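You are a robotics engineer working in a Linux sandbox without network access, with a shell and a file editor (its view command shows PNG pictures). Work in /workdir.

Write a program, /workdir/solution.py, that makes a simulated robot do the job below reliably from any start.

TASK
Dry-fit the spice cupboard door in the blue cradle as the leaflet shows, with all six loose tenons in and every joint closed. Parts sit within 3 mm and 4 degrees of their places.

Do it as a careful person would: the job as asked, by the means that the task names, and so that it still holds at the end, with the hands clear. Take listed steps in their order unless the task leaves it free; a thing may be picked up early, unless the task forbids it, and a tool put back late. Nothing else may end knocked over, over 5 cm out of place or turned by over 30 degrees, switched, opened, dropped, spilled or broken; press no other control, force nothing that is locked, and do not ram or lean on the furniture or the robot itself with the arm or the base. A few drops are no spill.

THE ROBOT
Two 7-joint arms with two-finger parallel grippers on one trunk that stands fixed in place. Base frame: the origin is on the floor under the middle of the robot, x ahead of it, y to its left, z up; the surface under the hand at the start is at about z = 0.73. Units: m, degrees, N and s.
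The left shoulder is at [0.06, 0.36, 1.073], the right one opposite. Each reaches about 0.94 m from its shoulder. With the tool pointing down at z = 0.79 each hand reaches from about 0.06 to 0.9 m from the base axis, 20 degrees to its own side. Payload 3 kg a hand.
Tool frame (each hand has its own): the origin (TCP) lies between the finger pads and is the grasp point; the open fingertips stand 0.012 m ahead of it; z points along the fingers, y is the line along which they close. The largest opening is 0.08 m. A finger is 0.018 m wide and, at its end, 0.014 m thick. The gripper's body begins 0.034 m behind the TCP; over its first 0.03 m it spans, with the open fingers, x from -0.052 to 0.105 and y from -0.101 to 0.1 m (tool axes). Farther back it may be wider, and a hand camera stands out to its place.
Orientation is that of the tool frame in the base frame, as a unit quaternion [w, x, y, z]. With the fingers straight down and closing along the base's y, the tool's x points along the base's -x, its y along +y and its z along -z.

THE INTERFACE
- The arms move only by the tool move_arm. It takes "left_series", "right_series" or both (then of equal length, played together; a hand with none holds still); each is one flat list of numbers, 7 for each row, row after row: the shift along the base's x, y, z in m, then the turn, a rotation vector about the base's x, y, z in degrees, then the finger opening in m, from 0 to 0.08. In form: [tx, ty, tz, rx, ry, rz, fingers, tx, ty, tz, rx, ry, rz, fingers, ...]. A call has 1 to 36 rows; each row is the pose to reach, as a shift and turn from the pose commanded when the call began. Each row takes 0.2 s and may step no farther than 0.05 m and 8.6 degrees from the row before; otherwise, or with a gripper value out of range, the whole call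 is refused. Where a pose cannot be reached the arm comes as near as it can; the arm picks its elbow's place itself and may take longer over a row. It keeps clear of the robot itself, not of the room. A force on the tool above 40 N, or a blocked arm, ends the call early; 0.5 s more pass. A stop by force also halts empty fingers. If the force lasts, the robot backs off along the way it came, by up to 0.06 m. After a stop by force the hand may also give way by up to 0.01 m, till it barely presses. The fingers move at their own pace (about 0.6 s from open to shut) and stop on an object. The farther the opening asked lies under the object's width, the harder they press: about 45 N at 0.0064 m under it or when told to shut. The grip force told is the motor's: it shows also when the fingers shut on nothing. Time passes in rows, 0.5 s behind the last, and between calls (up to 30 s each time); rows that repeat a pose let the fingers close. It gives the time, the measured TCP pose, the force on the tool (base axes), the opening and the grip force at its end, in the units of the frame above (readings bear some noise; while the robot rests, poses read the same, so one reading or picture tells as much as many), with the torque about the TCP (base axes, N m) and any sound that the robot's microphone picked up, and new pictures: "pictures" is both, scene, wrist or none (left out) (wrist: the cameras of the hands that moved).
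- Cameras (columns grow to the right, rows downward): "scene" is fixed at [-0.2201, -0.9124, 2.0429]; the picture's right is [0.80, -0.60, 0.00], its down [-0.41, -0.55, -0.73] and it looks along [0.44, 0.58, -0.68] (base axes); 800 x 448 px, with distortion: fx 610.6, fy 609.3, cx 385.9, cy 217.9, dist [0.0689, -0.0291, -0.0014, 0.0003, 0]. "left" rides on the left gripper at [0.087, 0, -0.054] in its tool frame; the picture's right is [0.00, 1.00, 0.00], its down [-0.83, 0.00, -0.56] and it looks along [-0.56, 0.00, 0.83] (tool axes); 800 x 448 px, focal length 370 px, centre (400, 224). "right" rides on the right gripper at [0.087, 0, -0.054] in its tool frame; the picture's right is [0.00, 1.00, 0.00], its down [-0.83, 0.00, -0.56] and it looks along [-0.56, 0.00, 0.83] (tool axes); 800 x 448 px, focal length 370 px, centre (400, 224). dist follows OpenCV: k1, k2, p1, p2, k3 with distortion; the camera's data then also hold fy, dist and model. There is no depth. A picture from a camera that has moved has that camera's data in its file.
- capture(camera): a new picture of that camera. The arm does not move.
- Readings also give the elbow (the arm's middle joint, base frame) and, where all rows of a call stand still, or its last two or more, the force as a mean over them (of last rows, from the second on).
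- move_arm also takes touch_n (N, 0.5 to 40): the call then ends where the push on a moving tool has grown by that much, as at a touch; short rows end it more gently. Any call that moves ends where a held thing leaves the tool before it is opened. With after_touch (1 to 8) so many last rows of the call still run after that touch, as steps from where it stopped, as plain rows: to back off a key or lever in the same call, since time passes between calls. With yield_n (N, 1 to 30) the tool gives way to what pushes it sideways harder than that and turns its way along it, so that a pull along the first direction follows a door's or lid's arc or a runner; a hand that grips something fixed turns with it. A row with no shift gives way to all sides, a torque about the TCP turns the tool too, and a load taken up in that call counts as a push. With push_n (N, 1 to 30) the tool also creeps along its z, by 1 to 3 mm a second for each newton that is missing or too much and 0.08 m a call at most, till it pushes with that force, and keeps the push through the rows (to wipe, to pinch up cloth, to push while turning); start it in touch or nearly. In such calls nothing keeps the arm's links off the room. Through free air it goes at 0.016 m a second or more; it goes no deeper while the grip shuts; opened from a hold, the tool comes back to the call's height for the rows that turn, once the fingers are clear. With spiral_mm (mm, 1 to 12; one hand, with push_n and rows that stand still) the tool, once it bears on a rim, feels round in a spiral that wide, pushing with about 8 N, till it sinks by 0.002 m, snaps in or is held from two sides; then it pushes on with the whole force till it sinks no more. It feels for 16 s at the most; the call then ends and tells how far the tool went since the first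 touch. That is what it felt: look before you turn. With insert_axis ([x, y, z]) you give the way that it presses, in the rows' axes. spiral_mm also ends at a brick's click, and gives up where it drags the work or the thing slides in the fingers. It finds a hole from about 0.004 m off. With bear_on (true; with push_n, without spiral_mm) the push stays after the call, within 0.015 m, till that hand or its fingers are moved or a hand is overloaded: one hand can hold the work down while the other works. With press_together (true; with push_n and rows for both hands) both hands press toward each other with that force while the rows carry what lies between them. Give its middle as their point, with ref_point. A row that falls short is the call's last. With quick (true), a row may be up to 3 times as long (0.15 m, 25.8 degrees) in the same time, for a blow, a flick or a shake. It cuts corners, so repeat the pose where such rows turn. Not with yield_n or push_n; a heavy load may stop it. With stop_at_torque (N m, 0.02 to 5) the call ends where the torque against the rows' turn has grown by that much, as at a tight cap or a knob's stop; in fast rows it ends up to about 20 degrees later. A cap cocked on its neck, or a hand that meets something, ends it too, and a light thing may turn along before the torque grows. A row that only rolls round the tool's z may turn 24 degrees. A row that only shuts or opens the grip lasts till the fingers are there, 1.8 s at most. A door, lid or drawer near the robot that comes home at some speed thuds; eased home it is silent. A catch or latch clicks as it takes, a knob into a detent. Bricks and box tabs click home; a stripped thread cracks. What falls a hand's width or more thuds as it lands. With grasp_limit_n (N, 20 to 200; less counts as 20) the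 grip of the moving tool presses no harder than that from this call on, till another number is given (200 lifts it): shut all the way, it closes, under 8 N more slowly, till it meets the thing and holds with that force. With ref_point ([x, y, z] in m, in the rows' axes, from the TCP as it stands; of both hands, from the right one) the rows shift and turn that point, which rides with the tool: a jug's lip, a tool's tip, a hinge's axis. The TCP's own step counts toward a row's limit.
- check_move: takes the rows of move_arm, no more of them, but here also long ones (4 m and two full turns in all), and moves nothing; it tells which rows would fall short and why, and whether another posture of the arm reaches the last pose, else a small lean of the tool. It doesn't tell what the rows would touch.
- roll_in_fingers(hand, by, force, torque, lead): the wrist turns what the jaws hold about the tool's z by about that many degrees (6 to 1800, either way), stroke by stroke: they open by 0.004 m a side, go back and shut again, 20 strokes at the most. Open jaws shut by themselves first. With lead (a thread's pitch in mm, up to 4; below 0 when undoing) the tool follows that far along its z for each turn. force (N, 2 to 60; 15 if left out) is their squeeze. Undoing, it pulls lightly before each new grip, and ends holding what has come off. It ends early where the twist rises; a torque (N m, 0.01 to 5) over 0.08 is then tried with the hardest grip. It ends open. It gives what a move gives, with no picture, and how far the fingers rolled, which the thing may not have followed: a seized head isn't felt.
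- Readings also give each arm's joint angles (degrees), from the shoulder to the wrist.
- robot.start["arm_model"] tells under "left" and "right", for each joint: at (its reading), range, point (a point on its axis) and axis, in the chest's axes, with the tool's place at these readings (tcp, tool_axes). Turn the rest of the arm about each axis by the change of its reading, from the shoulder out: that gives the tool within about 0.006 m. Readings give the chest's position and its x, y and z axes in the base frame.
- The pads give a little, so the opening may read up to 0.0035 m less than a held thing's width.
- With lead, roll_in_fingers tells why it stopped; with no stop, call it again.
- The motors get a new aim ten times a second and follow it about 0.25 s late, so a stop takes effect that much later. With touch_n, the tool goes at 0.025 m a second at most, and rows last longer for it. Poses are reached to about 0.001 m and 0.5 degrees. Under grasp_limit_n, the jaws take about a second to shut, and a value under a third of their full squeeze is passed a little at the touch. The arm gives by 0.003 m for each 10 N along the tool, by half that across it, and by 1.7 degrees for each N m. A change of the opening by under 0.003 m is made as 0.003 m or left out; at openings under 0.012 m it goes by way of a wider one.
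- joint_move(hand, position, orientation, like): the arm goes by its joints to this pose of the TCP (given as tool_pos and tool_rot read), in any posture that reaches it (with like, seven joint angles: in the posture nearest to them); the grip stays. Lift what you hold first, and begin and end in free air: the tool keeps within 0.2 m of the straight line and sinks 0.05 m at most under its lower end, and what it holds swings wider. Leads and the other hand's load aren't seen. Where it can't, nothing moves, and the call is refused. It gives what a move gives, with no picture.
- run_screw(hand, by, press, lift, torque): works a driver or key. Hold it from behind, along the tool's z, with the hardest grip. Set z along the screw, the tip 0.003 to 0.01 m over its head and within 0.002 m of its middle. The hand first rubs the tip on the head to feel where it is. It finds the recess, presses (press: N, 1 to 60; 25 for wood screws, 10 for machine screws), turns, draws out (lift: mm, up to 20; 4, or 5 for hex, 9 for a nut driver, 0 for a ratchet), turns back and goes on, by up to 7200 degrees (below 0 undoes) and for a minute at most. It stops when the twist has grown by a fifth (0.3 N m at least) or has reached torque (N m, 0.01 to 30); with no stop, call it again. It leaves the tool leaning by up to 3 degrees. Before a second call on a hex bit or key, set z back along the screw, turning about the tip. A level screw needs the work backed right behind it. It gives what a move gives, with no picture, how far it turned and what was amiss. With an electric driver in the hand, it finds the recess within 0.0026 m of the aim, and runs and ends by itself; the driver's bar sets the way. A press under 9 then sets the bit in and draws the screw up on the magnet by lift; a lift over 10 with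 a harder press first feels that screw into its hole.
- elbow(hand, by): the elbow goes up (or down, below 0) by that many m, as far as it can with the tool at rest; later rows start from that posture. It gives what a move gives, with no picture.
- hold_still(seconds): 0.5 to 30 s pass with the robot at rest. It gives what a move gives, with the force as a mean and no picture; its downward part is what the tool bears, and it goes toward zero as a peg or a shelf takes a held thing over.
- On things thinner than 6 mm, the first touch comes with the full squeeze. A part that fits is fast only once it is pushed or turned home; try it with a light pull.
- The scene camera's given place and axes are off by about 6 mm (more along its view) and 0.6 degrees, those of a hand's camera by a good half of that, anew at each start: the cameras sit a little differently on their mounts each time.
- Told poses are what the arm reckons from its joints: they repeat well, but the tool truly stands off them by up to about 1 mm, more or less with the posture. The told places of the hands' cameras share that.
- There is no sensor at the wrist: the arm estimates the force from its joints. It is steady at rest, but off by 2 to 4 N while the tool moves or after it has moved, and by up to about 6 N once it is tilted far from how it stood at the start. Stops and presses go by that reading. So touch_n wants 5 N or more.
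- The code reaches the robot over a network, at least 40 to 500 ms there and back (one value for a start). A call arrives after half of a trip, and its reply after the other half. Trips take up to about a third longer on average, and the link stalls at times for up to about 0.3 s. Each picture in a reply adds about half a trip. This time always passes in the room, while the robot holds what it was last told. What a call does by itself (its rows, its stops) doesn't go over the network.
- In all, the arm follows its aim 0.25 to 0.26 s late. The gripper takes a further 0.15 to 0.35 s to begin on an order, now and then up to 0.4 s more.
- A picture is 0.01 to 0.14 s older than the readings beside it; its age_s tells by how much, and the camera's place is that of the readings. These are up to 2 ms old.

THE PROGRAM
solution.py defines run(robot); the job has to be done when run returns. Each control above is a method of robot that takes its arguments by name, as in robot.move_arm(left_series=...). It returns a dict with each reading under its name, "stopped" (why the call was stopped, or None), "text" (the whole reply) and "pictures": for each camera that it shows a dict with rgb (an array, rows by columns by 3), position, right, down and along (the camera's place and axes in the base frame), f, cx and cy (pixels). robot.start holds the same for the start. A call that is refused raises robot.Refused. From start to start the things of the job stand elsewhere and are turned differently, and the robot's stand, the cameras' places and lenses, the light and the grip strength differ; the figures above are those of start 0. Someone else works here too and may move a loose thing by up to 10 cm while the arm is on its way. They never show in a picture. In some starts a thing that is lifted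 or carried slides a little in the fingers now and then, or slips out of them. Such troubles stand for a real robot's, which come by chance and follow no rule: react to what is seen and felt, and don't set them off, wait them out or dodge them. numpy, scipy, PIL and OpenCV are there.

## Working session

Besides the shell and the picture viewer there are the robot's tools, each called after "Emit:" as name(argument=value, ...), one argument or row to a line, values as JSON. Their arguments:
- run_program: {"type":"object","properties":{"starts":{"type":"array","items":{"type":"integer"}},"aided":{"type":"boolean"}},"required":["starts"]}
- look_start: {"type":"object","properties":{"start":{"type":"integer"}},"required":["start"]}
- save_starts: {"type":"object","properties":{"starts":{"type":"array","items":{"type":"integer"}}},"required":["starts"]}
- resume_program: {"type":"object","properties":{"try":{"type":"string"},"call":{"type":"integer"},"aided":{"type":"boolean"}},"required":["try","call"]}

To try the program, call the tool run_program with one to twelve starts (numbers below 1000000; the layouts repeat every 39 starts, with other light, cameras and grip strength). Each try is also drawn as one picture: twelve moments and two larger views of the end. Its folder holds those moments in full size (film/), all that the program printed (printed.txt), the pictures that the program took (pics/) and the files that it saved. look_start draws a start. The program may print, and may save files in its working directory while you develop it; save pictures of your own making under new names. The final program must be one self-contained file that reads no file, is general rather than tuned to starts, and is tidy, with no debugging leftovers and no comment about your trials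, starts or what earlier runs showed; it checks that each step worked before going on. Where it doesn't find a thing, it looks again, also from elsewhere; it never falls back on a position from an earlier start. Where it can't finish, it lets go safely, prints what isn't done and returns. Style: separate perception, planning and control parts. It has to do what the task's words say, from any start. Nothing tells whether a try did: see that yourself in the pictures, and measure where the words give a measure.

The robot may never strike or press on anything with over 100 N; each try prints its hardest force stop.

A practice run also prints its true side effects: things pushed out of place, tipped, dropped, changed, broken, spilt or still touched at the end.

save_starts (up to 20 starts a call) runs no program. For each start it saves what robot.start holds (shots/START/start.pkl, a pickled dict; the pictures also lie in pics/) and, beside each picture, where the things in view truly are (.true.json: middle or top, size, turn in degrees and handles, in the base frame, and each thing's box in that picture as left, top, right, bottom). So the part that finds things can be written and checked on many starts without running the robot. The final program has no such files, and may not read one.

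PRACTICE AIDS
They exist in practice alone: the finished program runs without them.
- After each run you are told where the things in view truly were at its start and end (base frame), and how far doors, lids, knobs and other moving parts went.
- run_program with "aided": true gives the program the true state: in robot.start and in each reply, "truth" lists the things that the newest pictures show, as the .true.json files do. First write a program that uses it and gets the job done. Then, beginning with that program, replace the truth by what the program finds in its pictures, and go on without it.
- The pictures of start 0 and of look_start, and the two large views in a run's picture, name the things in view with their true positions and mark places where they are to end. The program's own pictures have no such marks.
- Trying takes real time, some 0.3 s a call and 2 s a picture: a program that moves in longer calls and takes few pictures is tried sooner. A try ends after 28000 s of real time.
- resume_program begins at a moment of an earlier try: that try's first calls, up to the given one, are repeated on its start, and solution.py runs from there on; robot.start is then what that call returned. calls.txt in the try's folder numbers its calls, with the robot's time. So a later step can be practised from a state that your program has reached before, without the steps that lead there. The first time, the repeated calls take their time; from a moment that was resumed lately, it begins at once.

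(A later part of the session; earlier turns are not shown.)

```bash
cd /workdir && cat src/e_plan.py
```

```text
# =============================================================================
# Planning
# =============================================================================

HANDS = {"left": 1, "right": -1}
HOVER = 0.025
DOWN = np.diag([-1.0, 1.0, -1.0])


def tool_pose(position, yaw=0.0, pitch=0.0, roll=0.0):
    """A tool pose; with all angles zero the fingers point down and close along y."""
    return Pose(position, turn(Z, yaw) @ turn(Y, pitch) @ turn(X, roll) @ DOWN)


def parking_pose(hand):
    """Where a hand waits while the other works, in the base frame."""
    return tool_pose((0.34, 0.5 * HANDS[hand], 1.12), -45 * HANDS[hand])


class Reach:
    """A simple model of how far one arm can stretch and twist, in the base frame."""

    def __init__(self, start, hand):
        model = start["arm_model"][hand]
        points, tcp = np.array(model["point"]), np.array(model["tcp"])
        self.hand, self.side = hand, HANDS[hand]
        self.shoulder = points[0] + start["chest position"]
        self.upper_arm = np.linalg.norm(points[3] - points[0])
        self.forearm = np.linalg.norm(points[4] - points[3])
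        self.hand_length = abs((tcp - points[4]) @ model["axis"][6])
        self.wrist_offset = np.linalg.norm(np.cross(tcp - points[4], model["axis"][6]))
        self.twist_middle, self.twist_span = np.mean(model["range"][6]), np.ptp(model["range"][6]) / 2

    def strain(self, positions, axes):
        """A cost for each of several tool poses; infinite for those out of reach."""
        x, z = axes[..., 0], axes[..., 2]
        hub = positions - self.hand_length * z - self.shoulder
        forearm = hub
        for _ in range(2):
            outward = unit(forearm - (forearm * z).sum(-1, keepdims=True) * z)
            wrist = hub - self.wrist_offset * outward
            span, ahead = np.linalg.norm(wrist, axis=-1, keepdims=True), unit(wrist)
            along = (self.upper_arm ** 2 - self.forearm ** 2 + span ** 2) / (2 * span)
            rise = np.sqrt(np.maximum(self.upper_arm ** 2 - along ** 2, 0))
            forearm = wrist - along * ahead - rise * unit(Z - ahead[..., 2:] * ahead)
        spare = self.upper_arm + self.forearm - span[..., 0]
        twist = self.side * np.arctan2((np.cross(outward, x) * z).sum(-1), -(outward * x).sum(-1)) / DEG
        twist_spare = self.twist_span - np.abs((twist - self.twist_middle + 180) % 360 - 180)
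        other = parking_pose("right" if self.hand == "left" else "left").t
        possible = ((spare > 0.014) & (span[..., 0] > 0.24) & (twist_spare > 15)
                    & ((unit(forearm) * z).sum(-1) < np.cos(27 * DEG))
                    & (np.linalg.norm((hub + self.shoulder - other)[..., :2], axis=-1) > 0.28))
        return np.where(possible, np.maximum(0.05 - spare, 0) * 60 + np.maximum(60 - twist_spare, 0) / 30, np.inf)

    def angles(self, pose):
        """Yaw, pitch and roll of a tool pose, the yaw wound as the last joint has it."""
        yaw, pitch, roll = Rotation.from_matrix(pose.R @ DOWN).as_euler("ZYX", degrees=True)
        dx, dy, _ = pose.t - self.hand_length * pose.R[:, 2] - self.shoulder
        middle = np.arctan2(dy, dx) / DEG + self.side * self.twist_middle
        return np.array([(yaw - middle + 180) % 360 - 180 + middle, pitch, roll])

    def line(self, start, end, fractions):
        """Tool poses at these fractions of the way from one pose to another."""
        a, b = self.angles(start), self.angles(end)
        return [tool_pose(start.t + (end.t - start.t) * s, *(a + (b - a) * s)) for s in fractions]


class Boxes:
    """A set of turned boxes, made from pairs of a pose and the boxes that stand at it."""

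    def __init__(self, *groups):
        self.centres = np.concatenate([pose(boxes.mean(1)) for pose, boxes in groups])
        self.axes = np.concatenate([np.tile(pose.R.T, (len(boxes), 1, 1)) for pose, boxes in groups])
        self.halves = np.concatenate([(boxes[:, 1] - boxes[:, 0]) / 2 for _, boxes in groups])

    def clearance(self, other):
        """A lower bound of the distance to another set; negative if the two overlap."""
        mine, theirs = np.broadcast_arrays(self.axes[:, None], other.axes[None])
        crossed = np.cross(mine[:, :, :, None], theirs[:, :, None]).reshape(*mine.shape[:2], 9, 3)
        tests = np.concatenate([mine, theirs, unit(crossed + 1e-9)], axis=2).swapaxes(-1, -2)
        apart = np.abs((self.centres[:, None] - other.centres)[:, :, None] @ tests)
        extent = self.halves[:, None, None] @ np.abs(mine @ tests) + other.halves[:, None] @ np.abs(theirs @ tests)
        return (apart - extent).max(-1).min()


def bounds(kind):
    return np.array([[-SIZES[kind] / 2, SIZES[kind] / 2]])


def hand_boxes(closed, opened):
    """The hand with a margin around it, its fingers anywhere between two openings."""
    hand = Shape().solid((-24, 24), (-106, 106), (-54, -29)).solid((-35, 35), (-106, 106), (-110, -48))
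    hand.solid((64, 114), (-18, 18), (-110, -49)).solid((-60, 64), (-22, 22), (-110, -47))
    hand.solid((-55, 55), (-55, 55), (-170, -100)).solid((-110, 110), (-110, 110), (-290, -160))
    inner, outer = closed / MM / 2 + 1, opened / MM / 2
    for side in (-1, 1):
        hand.solid((-10, 10), (side * inner, side * (outer + 17)), (-10, 13))
        hand.solid((-13, 13), (side * inner, side * (outer + 31)), (-34, -8))
    return hand.boxes


TABLE = Shape().solid((-600, 600), (-800, 800), (-50, -BOARD_THICKNESS))
SCREWDRIVERS = Shape().solid((165, 240), (-380, -160), (-10, 225))
LEAFLET, LEAFLET_LEAN = Shape().solid((0, 100), (-290, 290), (0, 305)), Pose(R=turn(Y, 28))
ROAMING = 0.1
"""How far someone may have moved a part that stands free."""


def obstacles(scene, parts, roaming=0.0):
    widening = np.array([[-1, -1, 0], [1, 1, 0]]) * roaming
    return Boxes(*[(Pose(), shape.boxes) for shape in (TABLE, SCREWDRIVERS, SHAPES["kit"])],
                 (scene.leaflet @ LEAFLET_LEAN, LEAFLET.boxes),
                 *[(part.pose, bounds(part.kind) + widening * (part.play is STANDING)) for part in parts])


class Grasp:
    """A way to hold a standing part near its top: by its faces or, turned by 90, by its edges.

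    `pose` is the tool's in the part's frame. With `lean` the hand comes in askew, to
    keep off something beside the part, and tips the part on its edge as the fingers shut.
    """

    def __init__(self, kind, facing, tilt, offset, lean):
        size, by_edges = SIZES[kind], facing % 180 != 0
        fingertip = 12 * np.cos(tilt * DEG) + 9 * abs(np.sin(tilt * DEG))
        depth = 16.3 if kind == "tenon" else 26
        self.pose = tool_pose((offset * MM, 0, size[2] / 2 + (fingertip - depth) * MM), facing, tilt)
        edge = Pose(size / 2 * (0, -np.sign(lean), -1))
        self.approach = edge @ Pose(R=turn(X, lean)) @ edge.inv @ self.pose
        self.width = size[0] if by_edges else size[1]
        self.release = self.width + 0.012
        self.extras = (0.03,) if lean else (0.022, 0.014, 0.008)
        self.cost = (tilt / 15) ** 2 + abs(offset) / 15 + 6 * by_edges + abs(lean) / 2
        self.play = spread((0.5, 0.7, 0.3), (1, 0.4, 0.4)) if by_edges else spread((0.7, 0.5, 0.3), (0.4, 1, 0.4))

    def held(self, before):
        """The part's pose in the tool frame once the fingers, in shutting, have centred and squared it."""
        if self.approach.step_to(self.pose).round(6).any():
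            return self.pose.inv
        off = before @ self.pose
        return Pose(off.t * (1, 0, 1), rotation(rotvec_of(off.R) * Y)) @ self.pose.inv


def grasps_for(kind):
    offsets = (0, -25, 25) if kind == "panel" else (0, -20, 20, -40, 40) if "stile" in kind else (0,)
    leans = (0, -10, 10) if "stile" in kind else (0,)
    facings = (0, 180, 90, 270) if kind in RAILS else (0, 180)
    grasps = [Grasp(kind, *choice) for choice in itertools.product(facings, range(-30, 31, 10), offsets, leans)]
    return [grasp for grasp in grasps
            if Boxes((grasp.pose, hand_boxes(grasp.width, grasp.width))).clearance(Boxes((Pose(), bounds(kind)))) > 0]


GRASPS = {kind: grasps_for(kind) for kind in SIZES}


def touching(spot, attitude):
    """The tool pose in which the lowest part of the shut fingertips rests on a spot."""
    corner = np.clip(-attitude[2, 0] / 0.1, -1, 1)
    return Pose(spot - attitude @ (9 * corner, 0, 12) * MM, attitude)


def search_pattern(count):
    """Level offsets that start at none and spread outward evenly."""
    return [turn(Z, 137.5 * rank + 40 * count) @ X * 0.6 * MM * np.sqrt(rank) for rank in range(count)]


class Seat:
    """Where a part belongs.

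    `depth` is how far above its place it meets its guides, `force` how hard it may be pressed,
    and `probe` how far past their rim it is aimed to feel whether it goes in.
    """

    def __init__(self, name, kind, pose, depth=0.0, guides=(), force=8.0, probe=0.0065):
        self.name, self.kind, self.pose = name, kind, pose
        self.depth, self.guides, self.force, self.probe = depth, guides, force, probe
        self.part = None

    def guiding_parts(self):
        """The parts that this one goes into, and those that they stand in."""
        return [part for guide in self.guides for part in (guide.part, *guide.guiding_parts())]

    def aim(self):
        """The seat's pose, shifted and turned to suit its guides as they stand."""
        if not self.guides:
            return self.pose
        meant, actual = [], []
        for guide in self.guides:
            nearest = np.clip(guide.pose.inv(self.pose.t + Z), *bounds(guide.kind)[0])
            meant.append(guide.pose(nearest))
            actual.append(guide.part.pose(nearest))
        meant, shifts = np.array(meant), np.array(actual) - meant
        slope = np.polyfit(meant[:, 1], shifts[:, 0], 1)[0] if len(meant) > 1 else 0
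        return Pose(self.pose.t + shifts.mean(0) * (1, 1, 0), turn(Z, -slope / DEG) @ self.pose.R)


def leaflet_steps():
    """The seats of the door, step by step as the leaflet has them."""
    sides = ("left", "middle", "right")
    bottom = Seat("bottom stile", "bottom stile", standing("bottom stile", 0, 0, 12), 0.024)
    lower = [Seat(f"lower {side} tenon", "tenon", standing("tenon", 0, y, 36), 0.021, [bottom], 32)
             for side, y in zip(sides, JOINTS)]
    rails = [Seat(f"{side} rail", kind, standing(kind, 0, y, 57, yaw), 0.019, [bottom], 20)
             for side, y, kind, yaw in zip(sides, JOINTS, ("end rail", "twin rail", "end rail"), (-90, 90, 90))]
    panels = [Seat(f"{side} panel", "panel", standing("panel", 0, y / 2, 49), 0.133, pair)
              for side, y, pair in zip(sides[::2], JOINTS[::2], (rails[:2], rails[1:]))]
    upper = [Seat(f"upper {side} tenon", "tenon", standing("tenon", 0, y, 161), 0.021, [rail], 32)
             for side, y, rail in zip(sides, JOINTS, rails)]
    top = Seat("top stile", "top stile", standing("top stile", 0, 0, 182), 0.019, rails, 28, 0.011)
    return [[bottom], lower, rails, panels, upper, [top]]


class Transfer:
    """One hand takes one part to one seat; `flip` turns a symmetric part end for end on the way."""

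    def __init__(self, part, seat, hand, grasp, flip, opening, cost):
        self.part, self.seat, self.hand, self.grasp = part, seat, hand, grasp
        self.flip, self.opening, self.cost = flip, opening, cost


class Planner:
    """Chooses transfers and ways that are in reach and touch nothing."""

    def __init__(self, scene, reaches, calibrations):
        self.scene, self.reaches, self.calibrations = scene, reaches, calibrations

    def strain(self, hand, poses, rise=0.0):
        """The arm's strain at kit poses, or as far above them, whichever is worse."""
        kit = self.calibrations[hand].kit
        positions, axes = kit([pose.t for pose in poses]), kit.R @ [pose.R for pose in poses]
        return np.maximum(*[self.reaches[hand].strain(positions + Z * lift, axes) for lift in (0, rise)])

    def direct(self, part, seat, without=()):
        """The cheapest single transfer of a part to a seat, or None."""
        grasps = GRASPS[part.kind]
        flips = [upright(0, 0, 0, yaw) for yaw in ((0,) if part.kind == "end rail" else (0, 180))]
        choices = []
        for hand, flip in itertools.product(HANDS, flips):
            costs = (self.strain(hand, [part.pose @ grasp.approach for grasp in grasps], 0.06)
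                     + self.strain(hand, [seat.pose @ flip @ grasp.pose for grasp in grasps], seat.depth + HOVER))
            choices += [(cost + grasp.cost, hand, grasp, flip) for cost, grasp in zip(costs, grasps) if cost < np.inf]
        around = obstacles(self.scene, [other for other in self.scene.parts if other not in (part, *without)])
        for cost, hand, grasp, flip in sorted(choices, key=lambda choice: choice[0]):
            if Boxes((seat.pose @ flip @ grasp.pose, hand_boxes(grasp.width, grasp.release))).clearance(around) < 0:
                continue
            for opening in grasp.width + np.array(grasp.extras):
                if Boxes((part.pose @ grasp.approach, hand_boxes(grasp.width, opening))).clearance(around) > 0:
                    return Transfer(part, seat, hand, grasp, flip, opening, cost)
        return None

    def free_spots(self, part, near, loose):
        """Places on the board where a part can stand out of the way, nearest first."""
        others = [other for other in self.scene.parts if other is not part]
        around = obstacles(self.scene, others)
        footprint = bounds(part.kind) + np.array([[-20, -20, 1], [20, 20, 0]]) * MM
        work = np.array([other.pose.t[:2] for other in loose if other is not part]
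                        + [(0, joint * MM) for joint in JOINTS])
        spots = np.array(list(itertools.product(range(-220, 101, 20), range(-420, 421, 30))))
        for x, y in spots[np.argsort(np.linalg.norm(spots * MM - near[:2], axis=1))]:
            if part.kind != "tenon" and np.linalg.norm(work - (x * MM, y * MM), axis=1).min() < 0.1:
                continue
            for yaw in (90, -90, 0, 180)[::1 if part.kind == "end rail" else 2]:
                pose = standing(part.kind, x, y, 0, yaw)
                if Boxes((pose, footprint)).clearance(around) > 0:
                    yield Seat("a free spot", part.kind, pose)

    def detour(self, part, spots, helps):
        """A transfer of a part to one of the spots after which `helps()` is true, or None."""
        home = part.pose
        for spot in itertools.islice(spots, 150):
            part.pose = spot.pose
            helpful = helps()
            part.pose = home
            transfer = helpful and self.direct(part, spot)
            if transfer:
                return transfer
        return None

    def next_transfer(self, seats, loose):
        """The next thing to do for these empty seats: fill one, or make that possible."""
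        pairs = [(part, seat) for seat in seats for part in loose if part.kind == seat.kind]
        if seats[0].kind in RAILS:
            first = min((part for part, _ in pairs), key=lambda part: np.abs(part.pose.t[:2] / (1, 2.5)).max())
            rounds = [[pair for pair in pairs if pair[0] is first], pairs]
        else:
            rounds = [[pair for pair in pairs if pair[1] is seats[0]], pairs]
        for pairs in rounds:
            transfers = list(filter(None, (self.direct(*pair) for pair in pairs)))
            if transfers:
                return min(transfers, key=lambda transfer: transfer.cost)
            for part, seat in pairs:
                transfer = self.clear_way(part, seat, loose) or self.bring_nearer(part, seat, seats, loose)
                if transfer:
                    return transfer
        return None

    def clear_way(self, part, seat, loose):
        """A transfer that takes away a rail which stands in the hand's way, or None."""
        rails = [rail for rail in loose if rail.kind in RAILS and rail is not part]
        for count in (1, 2, 3):
            for blocking in itertools.combinations(rails, count):
                if self.direct(part, seat, blocking):
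                    rail, rest = blocking[0], blocking[1:]
                    spots = self.free_spots(rail, rail.pose.t + (-0.15, 0.15, 0), loose)
                    transfer = self.detour(rail, spots, lambda: self.direct(part, seat, rest))
                    if transfer:
                        return transfer
        return None

    def bring_nearer(self, part, seat, seats, loose):
        """A transfer that stands a part where it can be taken anew for its seat, or None."""
        def easy():
            onward = self.direct(part, seat)
            return onward and onward.cost < 5

        if part.kind == "panel":
            spots = [Seat("the other opening", "panel", other.pose, other.depth, other.guides)
                     for other in seats if other is not seat]
        else:
            spots = self.free_spots(part, np.array([-0.19, (part.pose.t[1] + seat.pose.t[1]) / 2]), loose)
        return self.detour(part, spots, easy)

    def way(self, hand, start, goal, opening, load=None):
        """Waypoints from one kit pose to another: up, across at the lowest clear height, and down."""
        around = obstacles(self.scene, [part for part in self.scene.parts if not part.holder], ROAMING)
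        carried = [(Pose(), hand_boxes(0, opening))] + ([(load.pose, bounds(load.kind))] if load else [])
        kit = self.calibrations[hand].kit
        height = max(start.t[2], goal.t[2])
        while True:
            ends = [pose.shifted(Z * (height - pose.t[2])) for pose in (start, goal)]
            poses = [kit.inv @ pose for pose in self.reaches[hand].line(kit @ ends[0], kit @ ends[1], np.linspace(0, 1, 25))]
            room = min(Boxes(*[(pose @ place, boxes) for place, boxes in carried]).clearance(around) for pose in poses)
            if room > 0.018 or height > 0.42:
                return [*ends, goal]
            height += 0.015
```

```bash
cd /workdir && cat src/f_arm.py src/g_job.py
```

```text
# =============================================================================
# Control
# =============================================================================

class Mishap(Exception):
    """Something went otherwise than planned; the step is looked at and tried anew."""


class Impasse(Exception):
    """The job can't be finished."""


STIFFNESS = 1800
"""Newtons per metre that the aim lies under a tool which bears on something."""
FULLY_OPEN = 0.08


def eased(strides):
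    """Fractions of a way that is so many full strides long, with short steps at both ends."""
    count = int(np.ceil(strides)) + (2 if strides > 0.4 else 0)
    ramp = np.minimum(np.arange(count), np.arange(count)[::-1]) if count else np.zeros(1)
    steps = np.minimum((ramp + 1) / 3, 1)
    return np.cumsum(steps) / steps.sum()


class Arm:
    """Moves one arm to poses in the kit frame.

    `aim` is the pose last commanded, in the base frame; `frame` maps kit poses to such poses.
    """

    def __init__(self, robot, hand):
        self.robot, self.hand = robot, hand
        self.reading = robot.start
        self.reach = Reach(robot.start, hand)
        self.calibration = Calibration(self.told.inv @ camera_pose(robot.start["pictures"][hand]))
        self.aim, self.frame = self.told, self.calibration.kit
        self.opening = FULLY_OPEN
        self.parked = False

    @property
    def told(self):
        w, *xyz = self.reading[self.hand + "_tool_rot"]
        return Pose(self.reading[self.hand + "_tool_pos"], Rotation.from_quat([*xyz, w]).as_matrix())

    @property
    def tool(self):
        return self.frame.inv @ self.told

    @property
    def gap(self):
        return self.reading[self.hand + "_finger_gap"]

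    @property
    def load(self):
        """The upward force on the tool."""
        return self.reading[self.hand + "_contact_force"][2]

    def play(self, poses, **options):
        """Command a row for each of these base-frame poses."""
        self.parked = False
        for first in range(0, len(poses), 24):
            rows = poses[first:first + 24]
            series = [float(value) for pose in rows
                      for value in (*(pose.t - self.aim.t), *rotvec_of(pose.R @ self.aim.R.T) / DEG, self.opening)]
            self.reading = self.robot.move_arm(**{self.hand + "_series": series}, **options)
            self.aim = self.told if self.reading["stopped"] else rows[-1]
            if self.reading["stopped"]:
                raise Mishap(f"the {self.hand} arm was stopped: {self.reading['stopped']}")

    def rows(self, goals, stride):
        """Rows that lead by way of these poses, easing in and out of each."""
        corners, rows = [self.aim] + [self.frame @ goal for goal in goals], []
        for start, end in zip(corners, corners[1:]):
            turned = np.abs(self.reach.angles(end) - self.reach.angles(start)).sum()
            strides = max(np.linalg.norm(end.t - start.t) / stride, turned / 7)
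            if strides > 0.05 or end is corners[-1]:
                rows += self.reach.line(start, end, eased(strides))
        return rows

    def move(self, *goals, stride=0.02):
        """Go through free air by way of these poses, and make sure that the last is reached."""
        for _ in range(2):
            self.play(self.rows(goals, stride))
            error = self.aim.step_to(self.told)
            if np.all(np.abs(error) < spread(2, 1.5)):
                self.aim = self.aim.nudged(0.3 * error)
                return
            self.aim, goals = self.told, goals[-1:]
        raise Mishap(f"the {self.hand} hand doesn't get to its place")

    def push(self, pose, *levels):
        """Aim at these heights above a pose, one after the other, whether or not the tool can follow.

        Returns the height at which it ends.
        """
        goal, rows = self.frame @ pose, []
        at = (self.frame.inv @ self.aim).t[2] - pose.t[2]
        for level in levels:
            count = int(np.ceil(abs(level - at) / (0.005 if level < at else 0.012))) or 1
            rows += [goal.shifted(Z * height) for height in np.linspace(at, level, count + 1)[1:]]
            at = level
        self.play(rows)
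        return self.tool.t[2] - pose.t[2]

    def bear_down(self, pose, force, enough=-0.004):
        """Lower the tool to a pose and on, till it presses with a force or is low enough; then ease off.

        Returns its height above the pose.
        """
        idle, level = self.load, -0.003
        for _ in range(8):
            height = self.push(pose, level)
            missing = force - max(self.load - idle, (height - level) * STIFFNESS * 0.7)
            if missing < 3 or height < enough:
                break
            level -= min(missing / STIFFNESS, 0.01)
        self.push(pose, height - 0.5 * MM)
        return height

    def grip(self, opening):
        self.opening = opening
        self.play([self.aim])

    def look(self):
        self.play([self.aim], pictures="wrist")
        return View(self.reading["pictures"][self.hand], self.hand, self.told, self.gap, self.calibration)

    def park(self):
        if not self.parked:
            self.frame = self.calibration.kit
            self.move(self.tool.shifted(Z * max(0.3 - self.tool.t[2], 0)),
                      self.frame.inv @ parking_pose(self.hand), stride=0.048)
            self.parked = True


SURVEY = [((-0.24, 0.08, 0.38), 0, 0), ((-0.05, 0.20, 0.32), 0, -10), ((-0.08, 0.10, 0.30), 75, 0),
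          ((-0.18, 0.22, 0.32), -10, 25), ((-0.06, 0.36, 0.32), -90, 0), ((-0.10, 0.12, 0.30), -150, 0)]
"""Tool places, yaws and pitches from which the left hand looks over the kit; the right one mirrors them."""
LOOKOUTS = [(0.38, 0.08, 1.17), (0.55, 0.0, 1.17), (0.45, 0.3, 1.17)]


class Job:
    """Builds the door, checking each move by sight and feel."""

    def __init__(self, robot):
        self.arms = {hand: Arm(robot, hand) for hand in HANDS}
        self.scene = Scene()
        self.planner = Planner(self.scene, {hand: arm.reach for hand, arm in self.arms.items()},
                               {hand: arm.calibration for hand, arm in self.arms.items()})
        self.steps = leaflet_steps()
        self.seats = [seat for step in self.steps for seat in step]

    @property
    def loose(self):
        return [part for part in self.scene.parts if all(seat.part is not part for seat in self.seats)]

    def take_arm(self, hand):
        """One arm works at a time; the other waits aside."""
        for other in self.arms.values():
            if other.hand != hand:
                other.park()
        return self.arms[hand]

    def travel(self, arm, goal, load=None):
        arm.frame = arm.calibration.kit
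        way = self.planner.way(arm.hand, arm.tool, goal, max(arm.opening, arm.gap), load)
        arm.move(*way, stride=0.035 if load else 0.048)

    # ---- looking ----

    def locate_kit(self):
        arm, views = self.take_arm("left"), []
        for place in LOOKOUTS:
            arm.move(arm.tool.shifted(Z * max(0.33 - arm.tool.t[2], 0)), arm.frame.inv @ tool_pose(place), stride=0.048)
            views.append(arm.look())
            kit = find_kit(views)
            if kit is not None:
                return kit
        raise Impasse("the kit with the blue cradle isn't in sight")

    def tour(self, hand):
        """Pictures of one hand's side of the board from all around."""
        arm, side, views = self.take_arm(hand), HANDS[hand], []
        for (x, y, z), yaw, pitch in SURVEY:
            pose = tool_pose((x, side * y, z), side * yaw, pitch)
            if self.planner.strain(hand, [pose])[0] < np.inf:
                self.travel(arm, pose)
                views.append(arm.look())
        return views

    def survey(self):
        """Find the kit, calibrate both hand cameras on it and find the parts that stand loose."""
        kit, views = self.locate_kit(), []
        for hand, arm in self.arms.items():
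            arm.calibration.start_from(kit)
            own = self.tour(hand)
            if not self.scene.calibrate(own).confirms:
                raise Impasse(f"the {hand} camera's pictures don't match the kit")
            kit = arm.calibration.kit
            views += own
        self.scene.leaflet = find_leaflet(views) or self.scene.leaflet
        for part in [part for part in self.scene.parts if "stile" in part.kind]:
            if self.scene.weigh(part, views).share < 0.75:
                self.scene.lose(part)
        self.scene.search(views)

    def search(self):
        """Look over the board, with one hand and then the other, for the parts that are missing."""
        views = []
        for hand in sorted(HANDS, key=lambda hand: self.arms[hand].parked):
            if self.scene.missing:
                views += self.tour(hand)
                for view in views:
                    self.scene.locate(view)
                self.scene.search(views)

    def observe(self, arm, focus):
        """Look, and bring the scene and the arm's own frame up to date."""
        view = arm.look()
        evidence = self.scene.observe(view, focus)
        arm.frame = view.frame
        return view, evidence

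    # ---- taking ----

    def sight(self, arm, part):
        """Make sure that a part about to be taken stands where it is thought to."""
        view, evidence = self.observe(arm, [part])
        if part.kind not in RACKED and not evidence[part].confirms:
            self.scene.lose(part)
            self.scene.search([view], part.pose.t)
            raise Mishap(f"the {part.kind} isn't where it was")

    def pick(self, arm, transfer):
        part, grasp = transfer.part, transfer.grasp

        def above(height):
            return (part.pose @ grasp.approach).shifted(Z * height)

        arm.opening = transfer.opening
        self.travel(arm, above(0.045))
        self.sight(arm, part)
        arm.move(above(0.035), above(0))
        if part.kind not in RACKED:
            self.sight(arm, part)
            arm.move(above(0))
        arm.grip(0)
        if not -0.004 < arm.gap - grasp.width < 0.0015:
            arm.grip(transfer.opening)
            arm.move(above(0.045))
            self.scene.lose(part)
            raise Mishap(f"the fingers didn't close on the {part.kind}")
        out = part.pose.R[:, 2]
        part.pose, part.play, part.holder = grasp.held(arm.tool.inv @ part.pose), grasp.play, arm.hand
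        arm.move(arm.tool.shifted(out * 0.035), stride=0.012)

    # ---- placing ----

    def insert(self, arm, transfer):
        """Bring the held part to its seat and into its guides; returns the tool's pose with the part home."""
        part, seat = transfer.part, transfer.seat
        focus = [part, *seat.guiding_parts()]

        def home(lift=0.0):
            return (seat.aim() @ transfer.flip @ part.pose.inv).shifted(Z * lift)

        self.travel(arm, home(seat.depth + HOVER), part)
        for taps in (5, 9, 20):
            self.observe(arm, focus)
            arm.move(home(seat.depth + 0.015), home(seat.depth + 0.005), stride=0.012)
            self.observe(arm, focus)
            for offset in search_pattern(taps):
                pose, clear, under = home().shifted(offset), seat.depth + 0.004, seat.depth - seat.probe
                if not seat.depth or arm.push(pose, clear, clear, under) < under + 0.003:
                    return pose
                arm.push(pose, clear)
            arm.move(home(seat.depth + HOVER))
        raise Mishap(f"the {part.kind} doesn't go into its place")

    def place(self, arm, transfer):
        part, seat = transfer.part, transfer.seat
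        home = self.insert(arm, transfer)
        if seat.depth > 0.05:
            arm.play(arm.rows([home.shifted(Z * 0.014)], 0.015))
        if part.kind == "tenon":
            arm.push(home, arm.push(home, 0.002) - MM)
        else:
            arm.bear_down(home, min(seat.force, 15), enough=MM)
        arm.grip(transfer.grasp.release)
        part.pose, part.holder = seat.aim(), None
        part.play = SEATED[part.kind] if seat.depth else STANDING
        if seat in self.seats:
            seat.part = part
            self.press(arm, seat, part.pose((0, 0, SIZES[part.kind][2] / 2)) * Z + home.t * (1, 1, 0), home.R)
        arm.opening = 0.04
        arm.move(home.shifted(Z * 0.055))
        self.observe(arm, [part, *seat.guiding_parts()])

    def press(self, arm, seat, spot, attitude):
        """Press on a spot with the shut fingers; returns how far it stays above its proper height."""
        touch = touching(spot, attitude)
        arm.move(touch.shifted(Z * 0.016))
        arm.grip(0)
        proud = arm.bear_down(touch, seat.force)
        arm.move(touch.shifted(Z * 0.016))
        return proud

    # ---- the job ----

    def fill(self, step):
        """Do one step of the leaflet."""
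        self.search()
        for _ in range(len(step) + 8):
            seats = [seat for seat in step if seat.part is None]
            if not seats:
                return
            transfer = self.planner.next_transfer(seats, self.loose)
            if transfer is None:
                raise Impasse(f"there is no way to get the {seats[0].name} into place")
            arm = self.take_arm(transfer.hand)
            try:
                self.pick(arm, transfer)
                self.place(arm, transfer)
            except Mishap as mishap:
                print(mishap)
                if transfer.part.holder:
                    if arm.gap > transfer.grasp.width - 0.004:
                        raise Impasse(str(mishap))
                    self.scene.lose(transfer.part)
                    arm.opening = FULLY_OPEN
                self.search()
        raise Impasse(f"the {step[0].kind} step keeps going wrong")

    def inspect(self):
        arm = self.take_arm("left")
        for y in (0.1, -0.05):
            arm.opening = FULLY_OPEN
            self.travel(arm, tool_pose((-0.09, y, 0.27), 0, -20))
            self.observe(arm, [seat.part for seat in self.seats if seat.part])

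    def build(self):
        self.survey()
        for step in self.steps:
            self.fill(step)
        self.inspect()

    def finish(self):
        for arm in self.arms.values():
            arm.park()


def run(robot):
    job = Job(robot)
    try:
        job.build()
        print("The door is dry-fitted in the cradle.")
    except (Impasse, Mishap) as reason:
        print(f"Stopped: {reason}.")
        print("Not done:", ", ".join(seat.name for seat in job.seats if seat.part is None))
    job.finish()
```

```bash
cd /workdir && cat build.sh dev/tail.py dev/load.py dev/show.py dev/brief.sh dev/plantest.py; ls; ls runs 2>/dev/null
```

```text
#!/bin/bash
cd /workdir
if [ "$1" = final ]; then cat src/*.py > solution.py; else cat src/*.py dev/tail.py > solution.py; fi
python3 -c "import ast;ast.parse(open('solution.py').read())" && wc -l solution.py


# ---- development logging ----
import pickle, time, traceback
np.set_printoptions(precision=1, suppress=True, linewidth=200)
_LOG = {"calls": [], "looks": []}
_T0 = time.time()
_NAMES = {"bottom stile": "grooved stile", "top stile": "grooved stile", "end rail": "end rail", "twin rail": "twin groove rail",
          "tenon": "loose tenon", "panel": "painted door panel"}
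def _out(*a):
    with open("log.txt", "a") as f: print("%3d" % len(_LOG["calls"]), *a, file=f)
def _strip(r):
    r = dict(r); r["pictures"] = {k: {a: b for a, b in v.items() if a != "rgb"} for k, v in r.get("pictures", {}).items()}
    return r
_SEEN = []
def _track(r):
    for t in r.get("truth", []) if r.get("pictures") else []:
        if "centre" not in t or "tilt" not in t: continue
        c = np.array(t["centre"]); same = [s for s in _SEEN if s["name"] == t["name"]]
        if not any(np.linalg.norm(c - s["centre"]) < 0.004 and abs(s["tilt"] - t["tilt"]) < 4 for s in same):
            near = min(np.linalg.norm(c - r[h + "_tool_pos"]) for h in HANDS)
            if same and len(_LOG["calls"]) and near > 0.085 and _LOG.get("origin") is not None and np.linalg.norm((c - _LOG["origin"]) * (1, 0, 0)) > 0.004:
                _out("   truth new:", t["name"], (c - _LOG["origin"]) * 1000, t["yaw"], t["tilt"])
            _SEEN.append(t)
class _Robot:
    def __init__(self, robot):
        self._r, self.start, self.Refused, self.last = robot, robot.start, robot.Refused, robot.start
        _LOG["start"] = _strip(robot.start); _track(robot.start)
    def __getattr__(self, name):
        def call(**kw):
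            r = self.last = getattr(self._r, name)(**kw)
            _LOG["calls"].append((name, kw, _strip(r)))
            _track(r)
            extra = r["text"].split("chest axes")[-1].split("\n", 1)[1:] 
            extra = [l for l in (extra[0].split("\n") if extra else []) if l and "truth" not in l and not l.startswith(("pictures", "picture"))]
            if r.get("stopped") or extra or r.get("sound"): _out("   !!", r.get("stopped"), r.get("sound"), str(extra)[:400])
            return r
        return call
def _truth(robot, kind, pose, kit):
    T = [t for t in robot.last.get("truth", []) if t["name"] == _NAMES.get(kind)]
    if not T or _LOG.get("origin") is None: return ""
    p = pose.t + _LOG["origin"]
    t = min(T, key=lambda t: np.linalg.norm(np.array(t["centre"]) - p))
    d = (p - t["centre"]) * 1000
    return "" if np.linalg.norm(d) > 120 else " err%s yaw%+.0f tilt%d" % (d, (pose.yaw - t["yaw"] + 90) % 180 - 90, t["tilt"] % 180)
def _p(pose): return (pose.t.copy(), pose.R.copy())
def _wrap(cls, name):
    def deco(f):
        old = getattr(cls, name); setattr(cls, name, lambda *a, **k: f(old, *a, **k))
    return deco
@_wrap(Arm, "look")
def _(old, arm):
    v = old(arm); v.call = len(_LOG["calls"])
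    for t in arm.robot.last.get("truth", []):
        if t["name"] == "door cradle": _LOG["origin"] = np.array([*t["centre"][:2], 0.739])
    return v
@_wrap(Job, "observe")
def _(old, job, arm, focus, **k):
    parts = list(job.scene.parts); before = {p: p.pose for p in parts}
    state = lambda: [(p.kind, _p(p.pose), p.play.copy(), p.holder, p in focus) for p in parts]
    rec = {"before": state(), "hand": arm.hand, "mount": _p(arm.calibration.mount), "kit": _p(arm.calibration.kit)}
    view, ev = old(job, arm, focus, **k)
    rec.update(call=view.call, after=state(), arm_error=_p(view.arm_error), evidence=[(ev[p].points, ev[p].agreeing) if p in ev else None for p in parts]); _LOG["looks"].append(rec)
    s = "look %s tcp%s arm%s kit %d/%.2f" % (arm.hand[0], view.tool.t * 1000, view.arm_error.t * 1000, ev[job.scene.kit].points, ev[job.scene.kit].share)
    for p in dict.fromkeys(focus):
        if p not in ev or not ev[p].points: continue
        pose = view.tool @ p.pose if p.holder else p.pose
        s += "\n        %s%s %d/%.2f at%s moved%s%s" % ("HELD " if p.holder else "", p.kind, ev[p].points, ev[p].share, pose.t * 1000, before[p].step_to(p.pose) / spread(1, 1), _truth(arm.robot, p.kind, pose, arm.calibration.kit))
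    low = ["%s(%d,%d) %d/%.2f" % (p.kind, *(p.pose.t[:2] * 1000), e.points, e.share) for p, e in ev.items() if p not in focus and e.points >= 20 and e.share < 0.5]
    _out(s + ("\n        low: " + ", ".join(low) if low else ""))
    return view, ev
@_wrap(Scene, "calibrate")
def _(old, scene, views):
    e = old(scene, views); c = views[0].calibration
    _out("calibrated", views[0].hand, len(views), "views %d/%.2f" % (e.points, e.share), "mount", c.told_mount.step_to(c.mount) / spread(1, 1), "kit", c.kit.t * 1000, rotvec_of(c.kit.R) / DEG,
         "arm mean", np.mean([v.arm_error.t for v in views], axis=0) * 1000, "sd", np.std([v.arm_error.t for v in views], axis=0) * 1000)
    return e
@_wrap(Scene, "search")
def _(old, scene, views, *a, **k):
    n = len(scene.parts); t = time.time(); old(scene, views, *a, **k)
    _out("search", "%.0fs" % (time.time() - t), [(p.kind, np.round(p.pose.t * 1000).tolist(), round(p.pose.yaw), round(p.pose.lean)) for p in scene.parts[n:]], "missing", scene.missing, "leaflet", scene.leaflet.t * 1000, round(scene.leaflet.yaw, 1))
@_wrap(Job, "pick")
def _(old, job, arm, t):
    e = Rotation.from_matrix(t.grasp.pose.R @ DOWN).as_euler("ZYX", degrees=True)
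    _out("=== %s at %s -> %s %s by %s grasp %s %s open %.0f cost %.1f  clock %s real %.0f" % (t.part.kind, t.part.pose.t[:2] * 1000, t.seat.name, t.seat.pose.t[:2] * 1000, t.hand, e, t.grasp.pose.t * 1000, t.opening * 1000, t.cost, arm.robot.last["clock"], time.time() - _T0))
    return old(job, arm, t)
@_wrap(Arm, "push")
def _(old, arm, pose, *levels):
    r = old(arm, pose, *levels); _out("   push %.1f -> %.1f off %s F%s" % (levels[-1] * 1000, r * 1000, (arm.tool.t - pose.t)[:2] * 1000, arm.reading[arm.hand + "_contact_force"]), "at", pose.t[:2] * 1000); return r
@_wrap(Job, "press")
def _(old, job, arm, seat, *a):
    r = old(job, arm, seat, *a); _out("PRESSED", seat.name, "proud %.1f" % (r * 1000)); return r
@_wrap(Arm, "grip")
def _(old, arm, opening):
    r = old(arm, opening); _out("   grip %.0f gap %.1f force %s" % (opening * 1000, arm.gap * 1000, arm.reading[arm.hand + "_finger_force"])); return r
@_wrap(Mishap, "__init__")
def _(old, self, *a):
    _out("MISHAP", *a); old(self, *a)
_run = run
def run(robot):
    try:
        _run(_Robot(robot))
    except Exception:
        traceback.print_exc(); _out(traceback.format_exc())
    finally:
        _out("end real %.0f" % (time.time() - _T0)); pickle.dump(_LOG, open("log.pkl", "wb"))
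import sys,pickle,json,time,glob
sys.path.insert(0,'/workdir/dev')
for _f in sorted(glob.glob('/workdir/src/*.py')): exec(compile(open(_f).read(),_f,'exec'))
np.set_printoptions(precision=2,suppress=True,linewidth=170)
KIND={'grooved stile':'stile','end rail':'end rail','twin groove rail':'twin rail','loose tenon':'tenon','painted door panel':'panel'}
def start_of(s): return pickle.load(open(f'/workdir/shots/{s}/start.pkl','rb'))
def truth_of(s):
    seen={}
    for c in ('scene','left','right'):
        for t in json.load(open(f'/workdir/shots/{s}/pics/000_{c}.true.json'))['things']: seen[(t['name'],tuple(t.get('centre',t.get('top',[]))))]=t
    T=list(seen.values()); top=[t for t in T if t['name']=='grooved stile' and t['tilt']>170][0]
    return np.array([top['centre'][0]+0.12,top['centre'][1],0.739]),T
def told_of(r,h):
    q=r[h+'_tool_rot']; return Pose(r[h+'_tool_pos'],Rotation.from_quat([*q[1:],q[0]]).as_matrix())
def draw(view,bodies,scale=1):
    s=Samples(view,bodies); s.search(3); m,t=s.match(0.8)
    im=cv2.resize(np.clip(view.image[...,::-1],0,255).astype('u1'),None,fx=scale,fy=scale,interpolation=cv2.INTER_CUBIC)
    for p,mm,tt in zip(s.pixels,m,t):
        cv2.circle(im,tuple(int(round(((v+0.5)*scale-0.5)*16)) for v in p),12 if scale==1 else 18,(0,255,0) if tt>0.5 and abs(mm)<1 else (0,0,255),-1,cv2.LINE_AA,4)
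    return im
from mont import mont
class Run:
    def __init__(s,name):
        s.dir=glob.glob(f'/workdir/runs/{name}*')[0]; s.log=pickle.load(open(s.dir+'/log.pkl','rb')); s.looks={l['call']:l for l in s.log['looks']}
        st=s.log['start']; s.cal={h:Calibration(told_of(st,h).inv@camera_pose(st['pictures'][h])) for h in HANDS}
        s.origin=s.log.get('origin')
        F=sorted([f for f in glob.glob(s.dir+'/pics/*.png') if '/000_' not in f],key=lambda f:int(f.split('/')[-1].split('_')[0])); s.files=dict(zip(s.picture_calls(),F))
        for l in s.log['looks']: s.cal[l['hand']].mount=Pose(*l['mount']); s.cal[l['hand']].kit=Pose(*l['kit'])
    def reply(s,n): return s.log['calls'][n-1][2]
    def picture_calls(s): return [i+1 for i,c in enumerate(s.log['calls']) if c[2]['pictures']]
    def view(s,n):
        r=s.reply(n); (h,p),=r['pictures'].items(); p=dict(p,rgb=cv2.imread(s.files[n])[...,::-1])
        v=View(p,h,told_of(r,h),r[h+'_finger_gap'],s.cal[h]); v.call=n; return v
    def state(s,n,when='before'):
        l=s.looks[n]; v=s.view(n); sc=Scene(); sc.parts=[]; focus=[]
        s.cal[v.hand].mount=Pose(*l['mount']); s.cal[v.hand].kit=Pose(*l['kit'])
        for k,p,play,holder,f,*more in l[when]:
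            b=Body(k,Pose(*p),play); b.holder=holder; sc.parts.append(b)
            if f: focus.append(b)
        if when=='after': v.arm_error=Pose(*l['arm_error'])
        return v,sc,focus
def crop(v,sc,body,scale=3,size=(260,220)):
    im=draw(v,[sc.kit]+[b for b in sc.parts if b.holder in (None,v.hand)],scale)
    c=v.pixels(v.to_camera(body).t[None])[0]; x0=int(np.clip(c[0]-size[0]/2,0,800-size[0])); y0=int(np.clip(c[1]-size[1]/2,0,448-size[1]))
    return im[y0*scale:(y0+size[1])*scale,x0*scale:(x0+size[0])*scale].copy()
import sys,glob,re
d=glob.glob('/workdir/runs/%s*'%sys.argv[1])[0]; a,b=int(sys.argv[2]),int(sys.argv[3]); n=0
for l in open(d+'/log.txt'):
    m=re.match(r'\s{0,2}(\d+) ',l)
    if m: n=int(m.group(1))
    if a<=n<=b: print(re.sub(r' +',' ',l.rstrip())[:170])
for d in /workdir/runs/$1*; do echo "## $d"; grep -E "${2:-MISHAP|truth new|search|end real|Traceback|NOTE}" $d/log.txt | sed -E 's/ +/ /g' | cut -c1-${3:-170}; done
exec(open('/workdir/dev/load.py').read())
def layout(s):
    org,T=truth_of(s); st=start_of(s); sc=Scene(); sc.missing=[]
    for t in T:
        p=upright(*(np.array(t.get('centre',[0,0,0]))-org),t.get('yaw',0))
        if 'rail' in t['name']: sc.parts.append(Body(KIND[t['name']],p))
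        if t['name']=='grooved stile' and t['tilt']<90: [b for b in sc.parts if b.kind=='bottom stile'][0].pose=p
    L=pickle.load(open('/workdir/dev/leaflets.pkl','rb'))[s]
    if 0<L[0][1]: sc.leaflet=Pose(*L)
    cal={h:Calibration(Pose()) for h in HANDS}
    for c in cal.values(): c.kit=Pose(org)
    return org,sc,Planner(sc,{h:Reach(st,h) for h in HANDS},cal)
def simulate(org,sc,pl):
    loose=list(sc.parts); out=[]; ok=True; extra=0
    for step in leaflet_steps():
        for n in range(10):
            seats=[x for x in step if x.part is None]
            if not seats: break
            t=pl.next_transfer(seats,loose)
            if t is None: out.append('FAIL '+seats[0].name); return False,out,extra
            g=t.grasp.pose; e=Rotation.from_matrix(g.R@DOWN).as_euler('ZYX',degrees=True)
            tag=t.hand[0].upper()+('e' if t.grasp.width>0.03 else '')+('%+d'%round(e[1]) if abs(e[1])>1 else '')+('@%d'%round(g.t[0]*1000) if abs(g.t[0])>0.001 else '')+('~' if abs(t.grasp.approach.t[1])>1e-3 else '')+('n' if t.opening-t.grasp.width<0.02 else '')
            if t.seat in step: t.seat.part=t.part; loose.remove(t.part)
            else: tag='[%s %s>(%d,%d)]'%(tag,t.part.kind[:3],*(t.seat.pose.t[:2]*1000)); extra+=1
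            t.part.pose=t.seat.pose; out.append(tag)
        else: out.append('LOOP'); return False,out,extra
        out.append('|')
    return True,out,extra
if __name__=='__main__':
  for s in map(int,sys.argv[1:]) if len(sys.argv)>1 else range(39):
    t0=time.time(); org,sc,pl=layout(s); ok,out,_=simulate(org,sc,pl)
    print(s,org[:2],' '.join(out),'%.0fs'%(time.time()-t0),flush=True)
all.txt
build.sh
dev
mont.py
pics
runs
shots
solution.py
src
start0
v
003_start13
004_start0
005_start0
006_start19
007_start19
008_start19
009_start19
010_start58
011_start39
011_start45
011_start97
012_start39
012_start97
```

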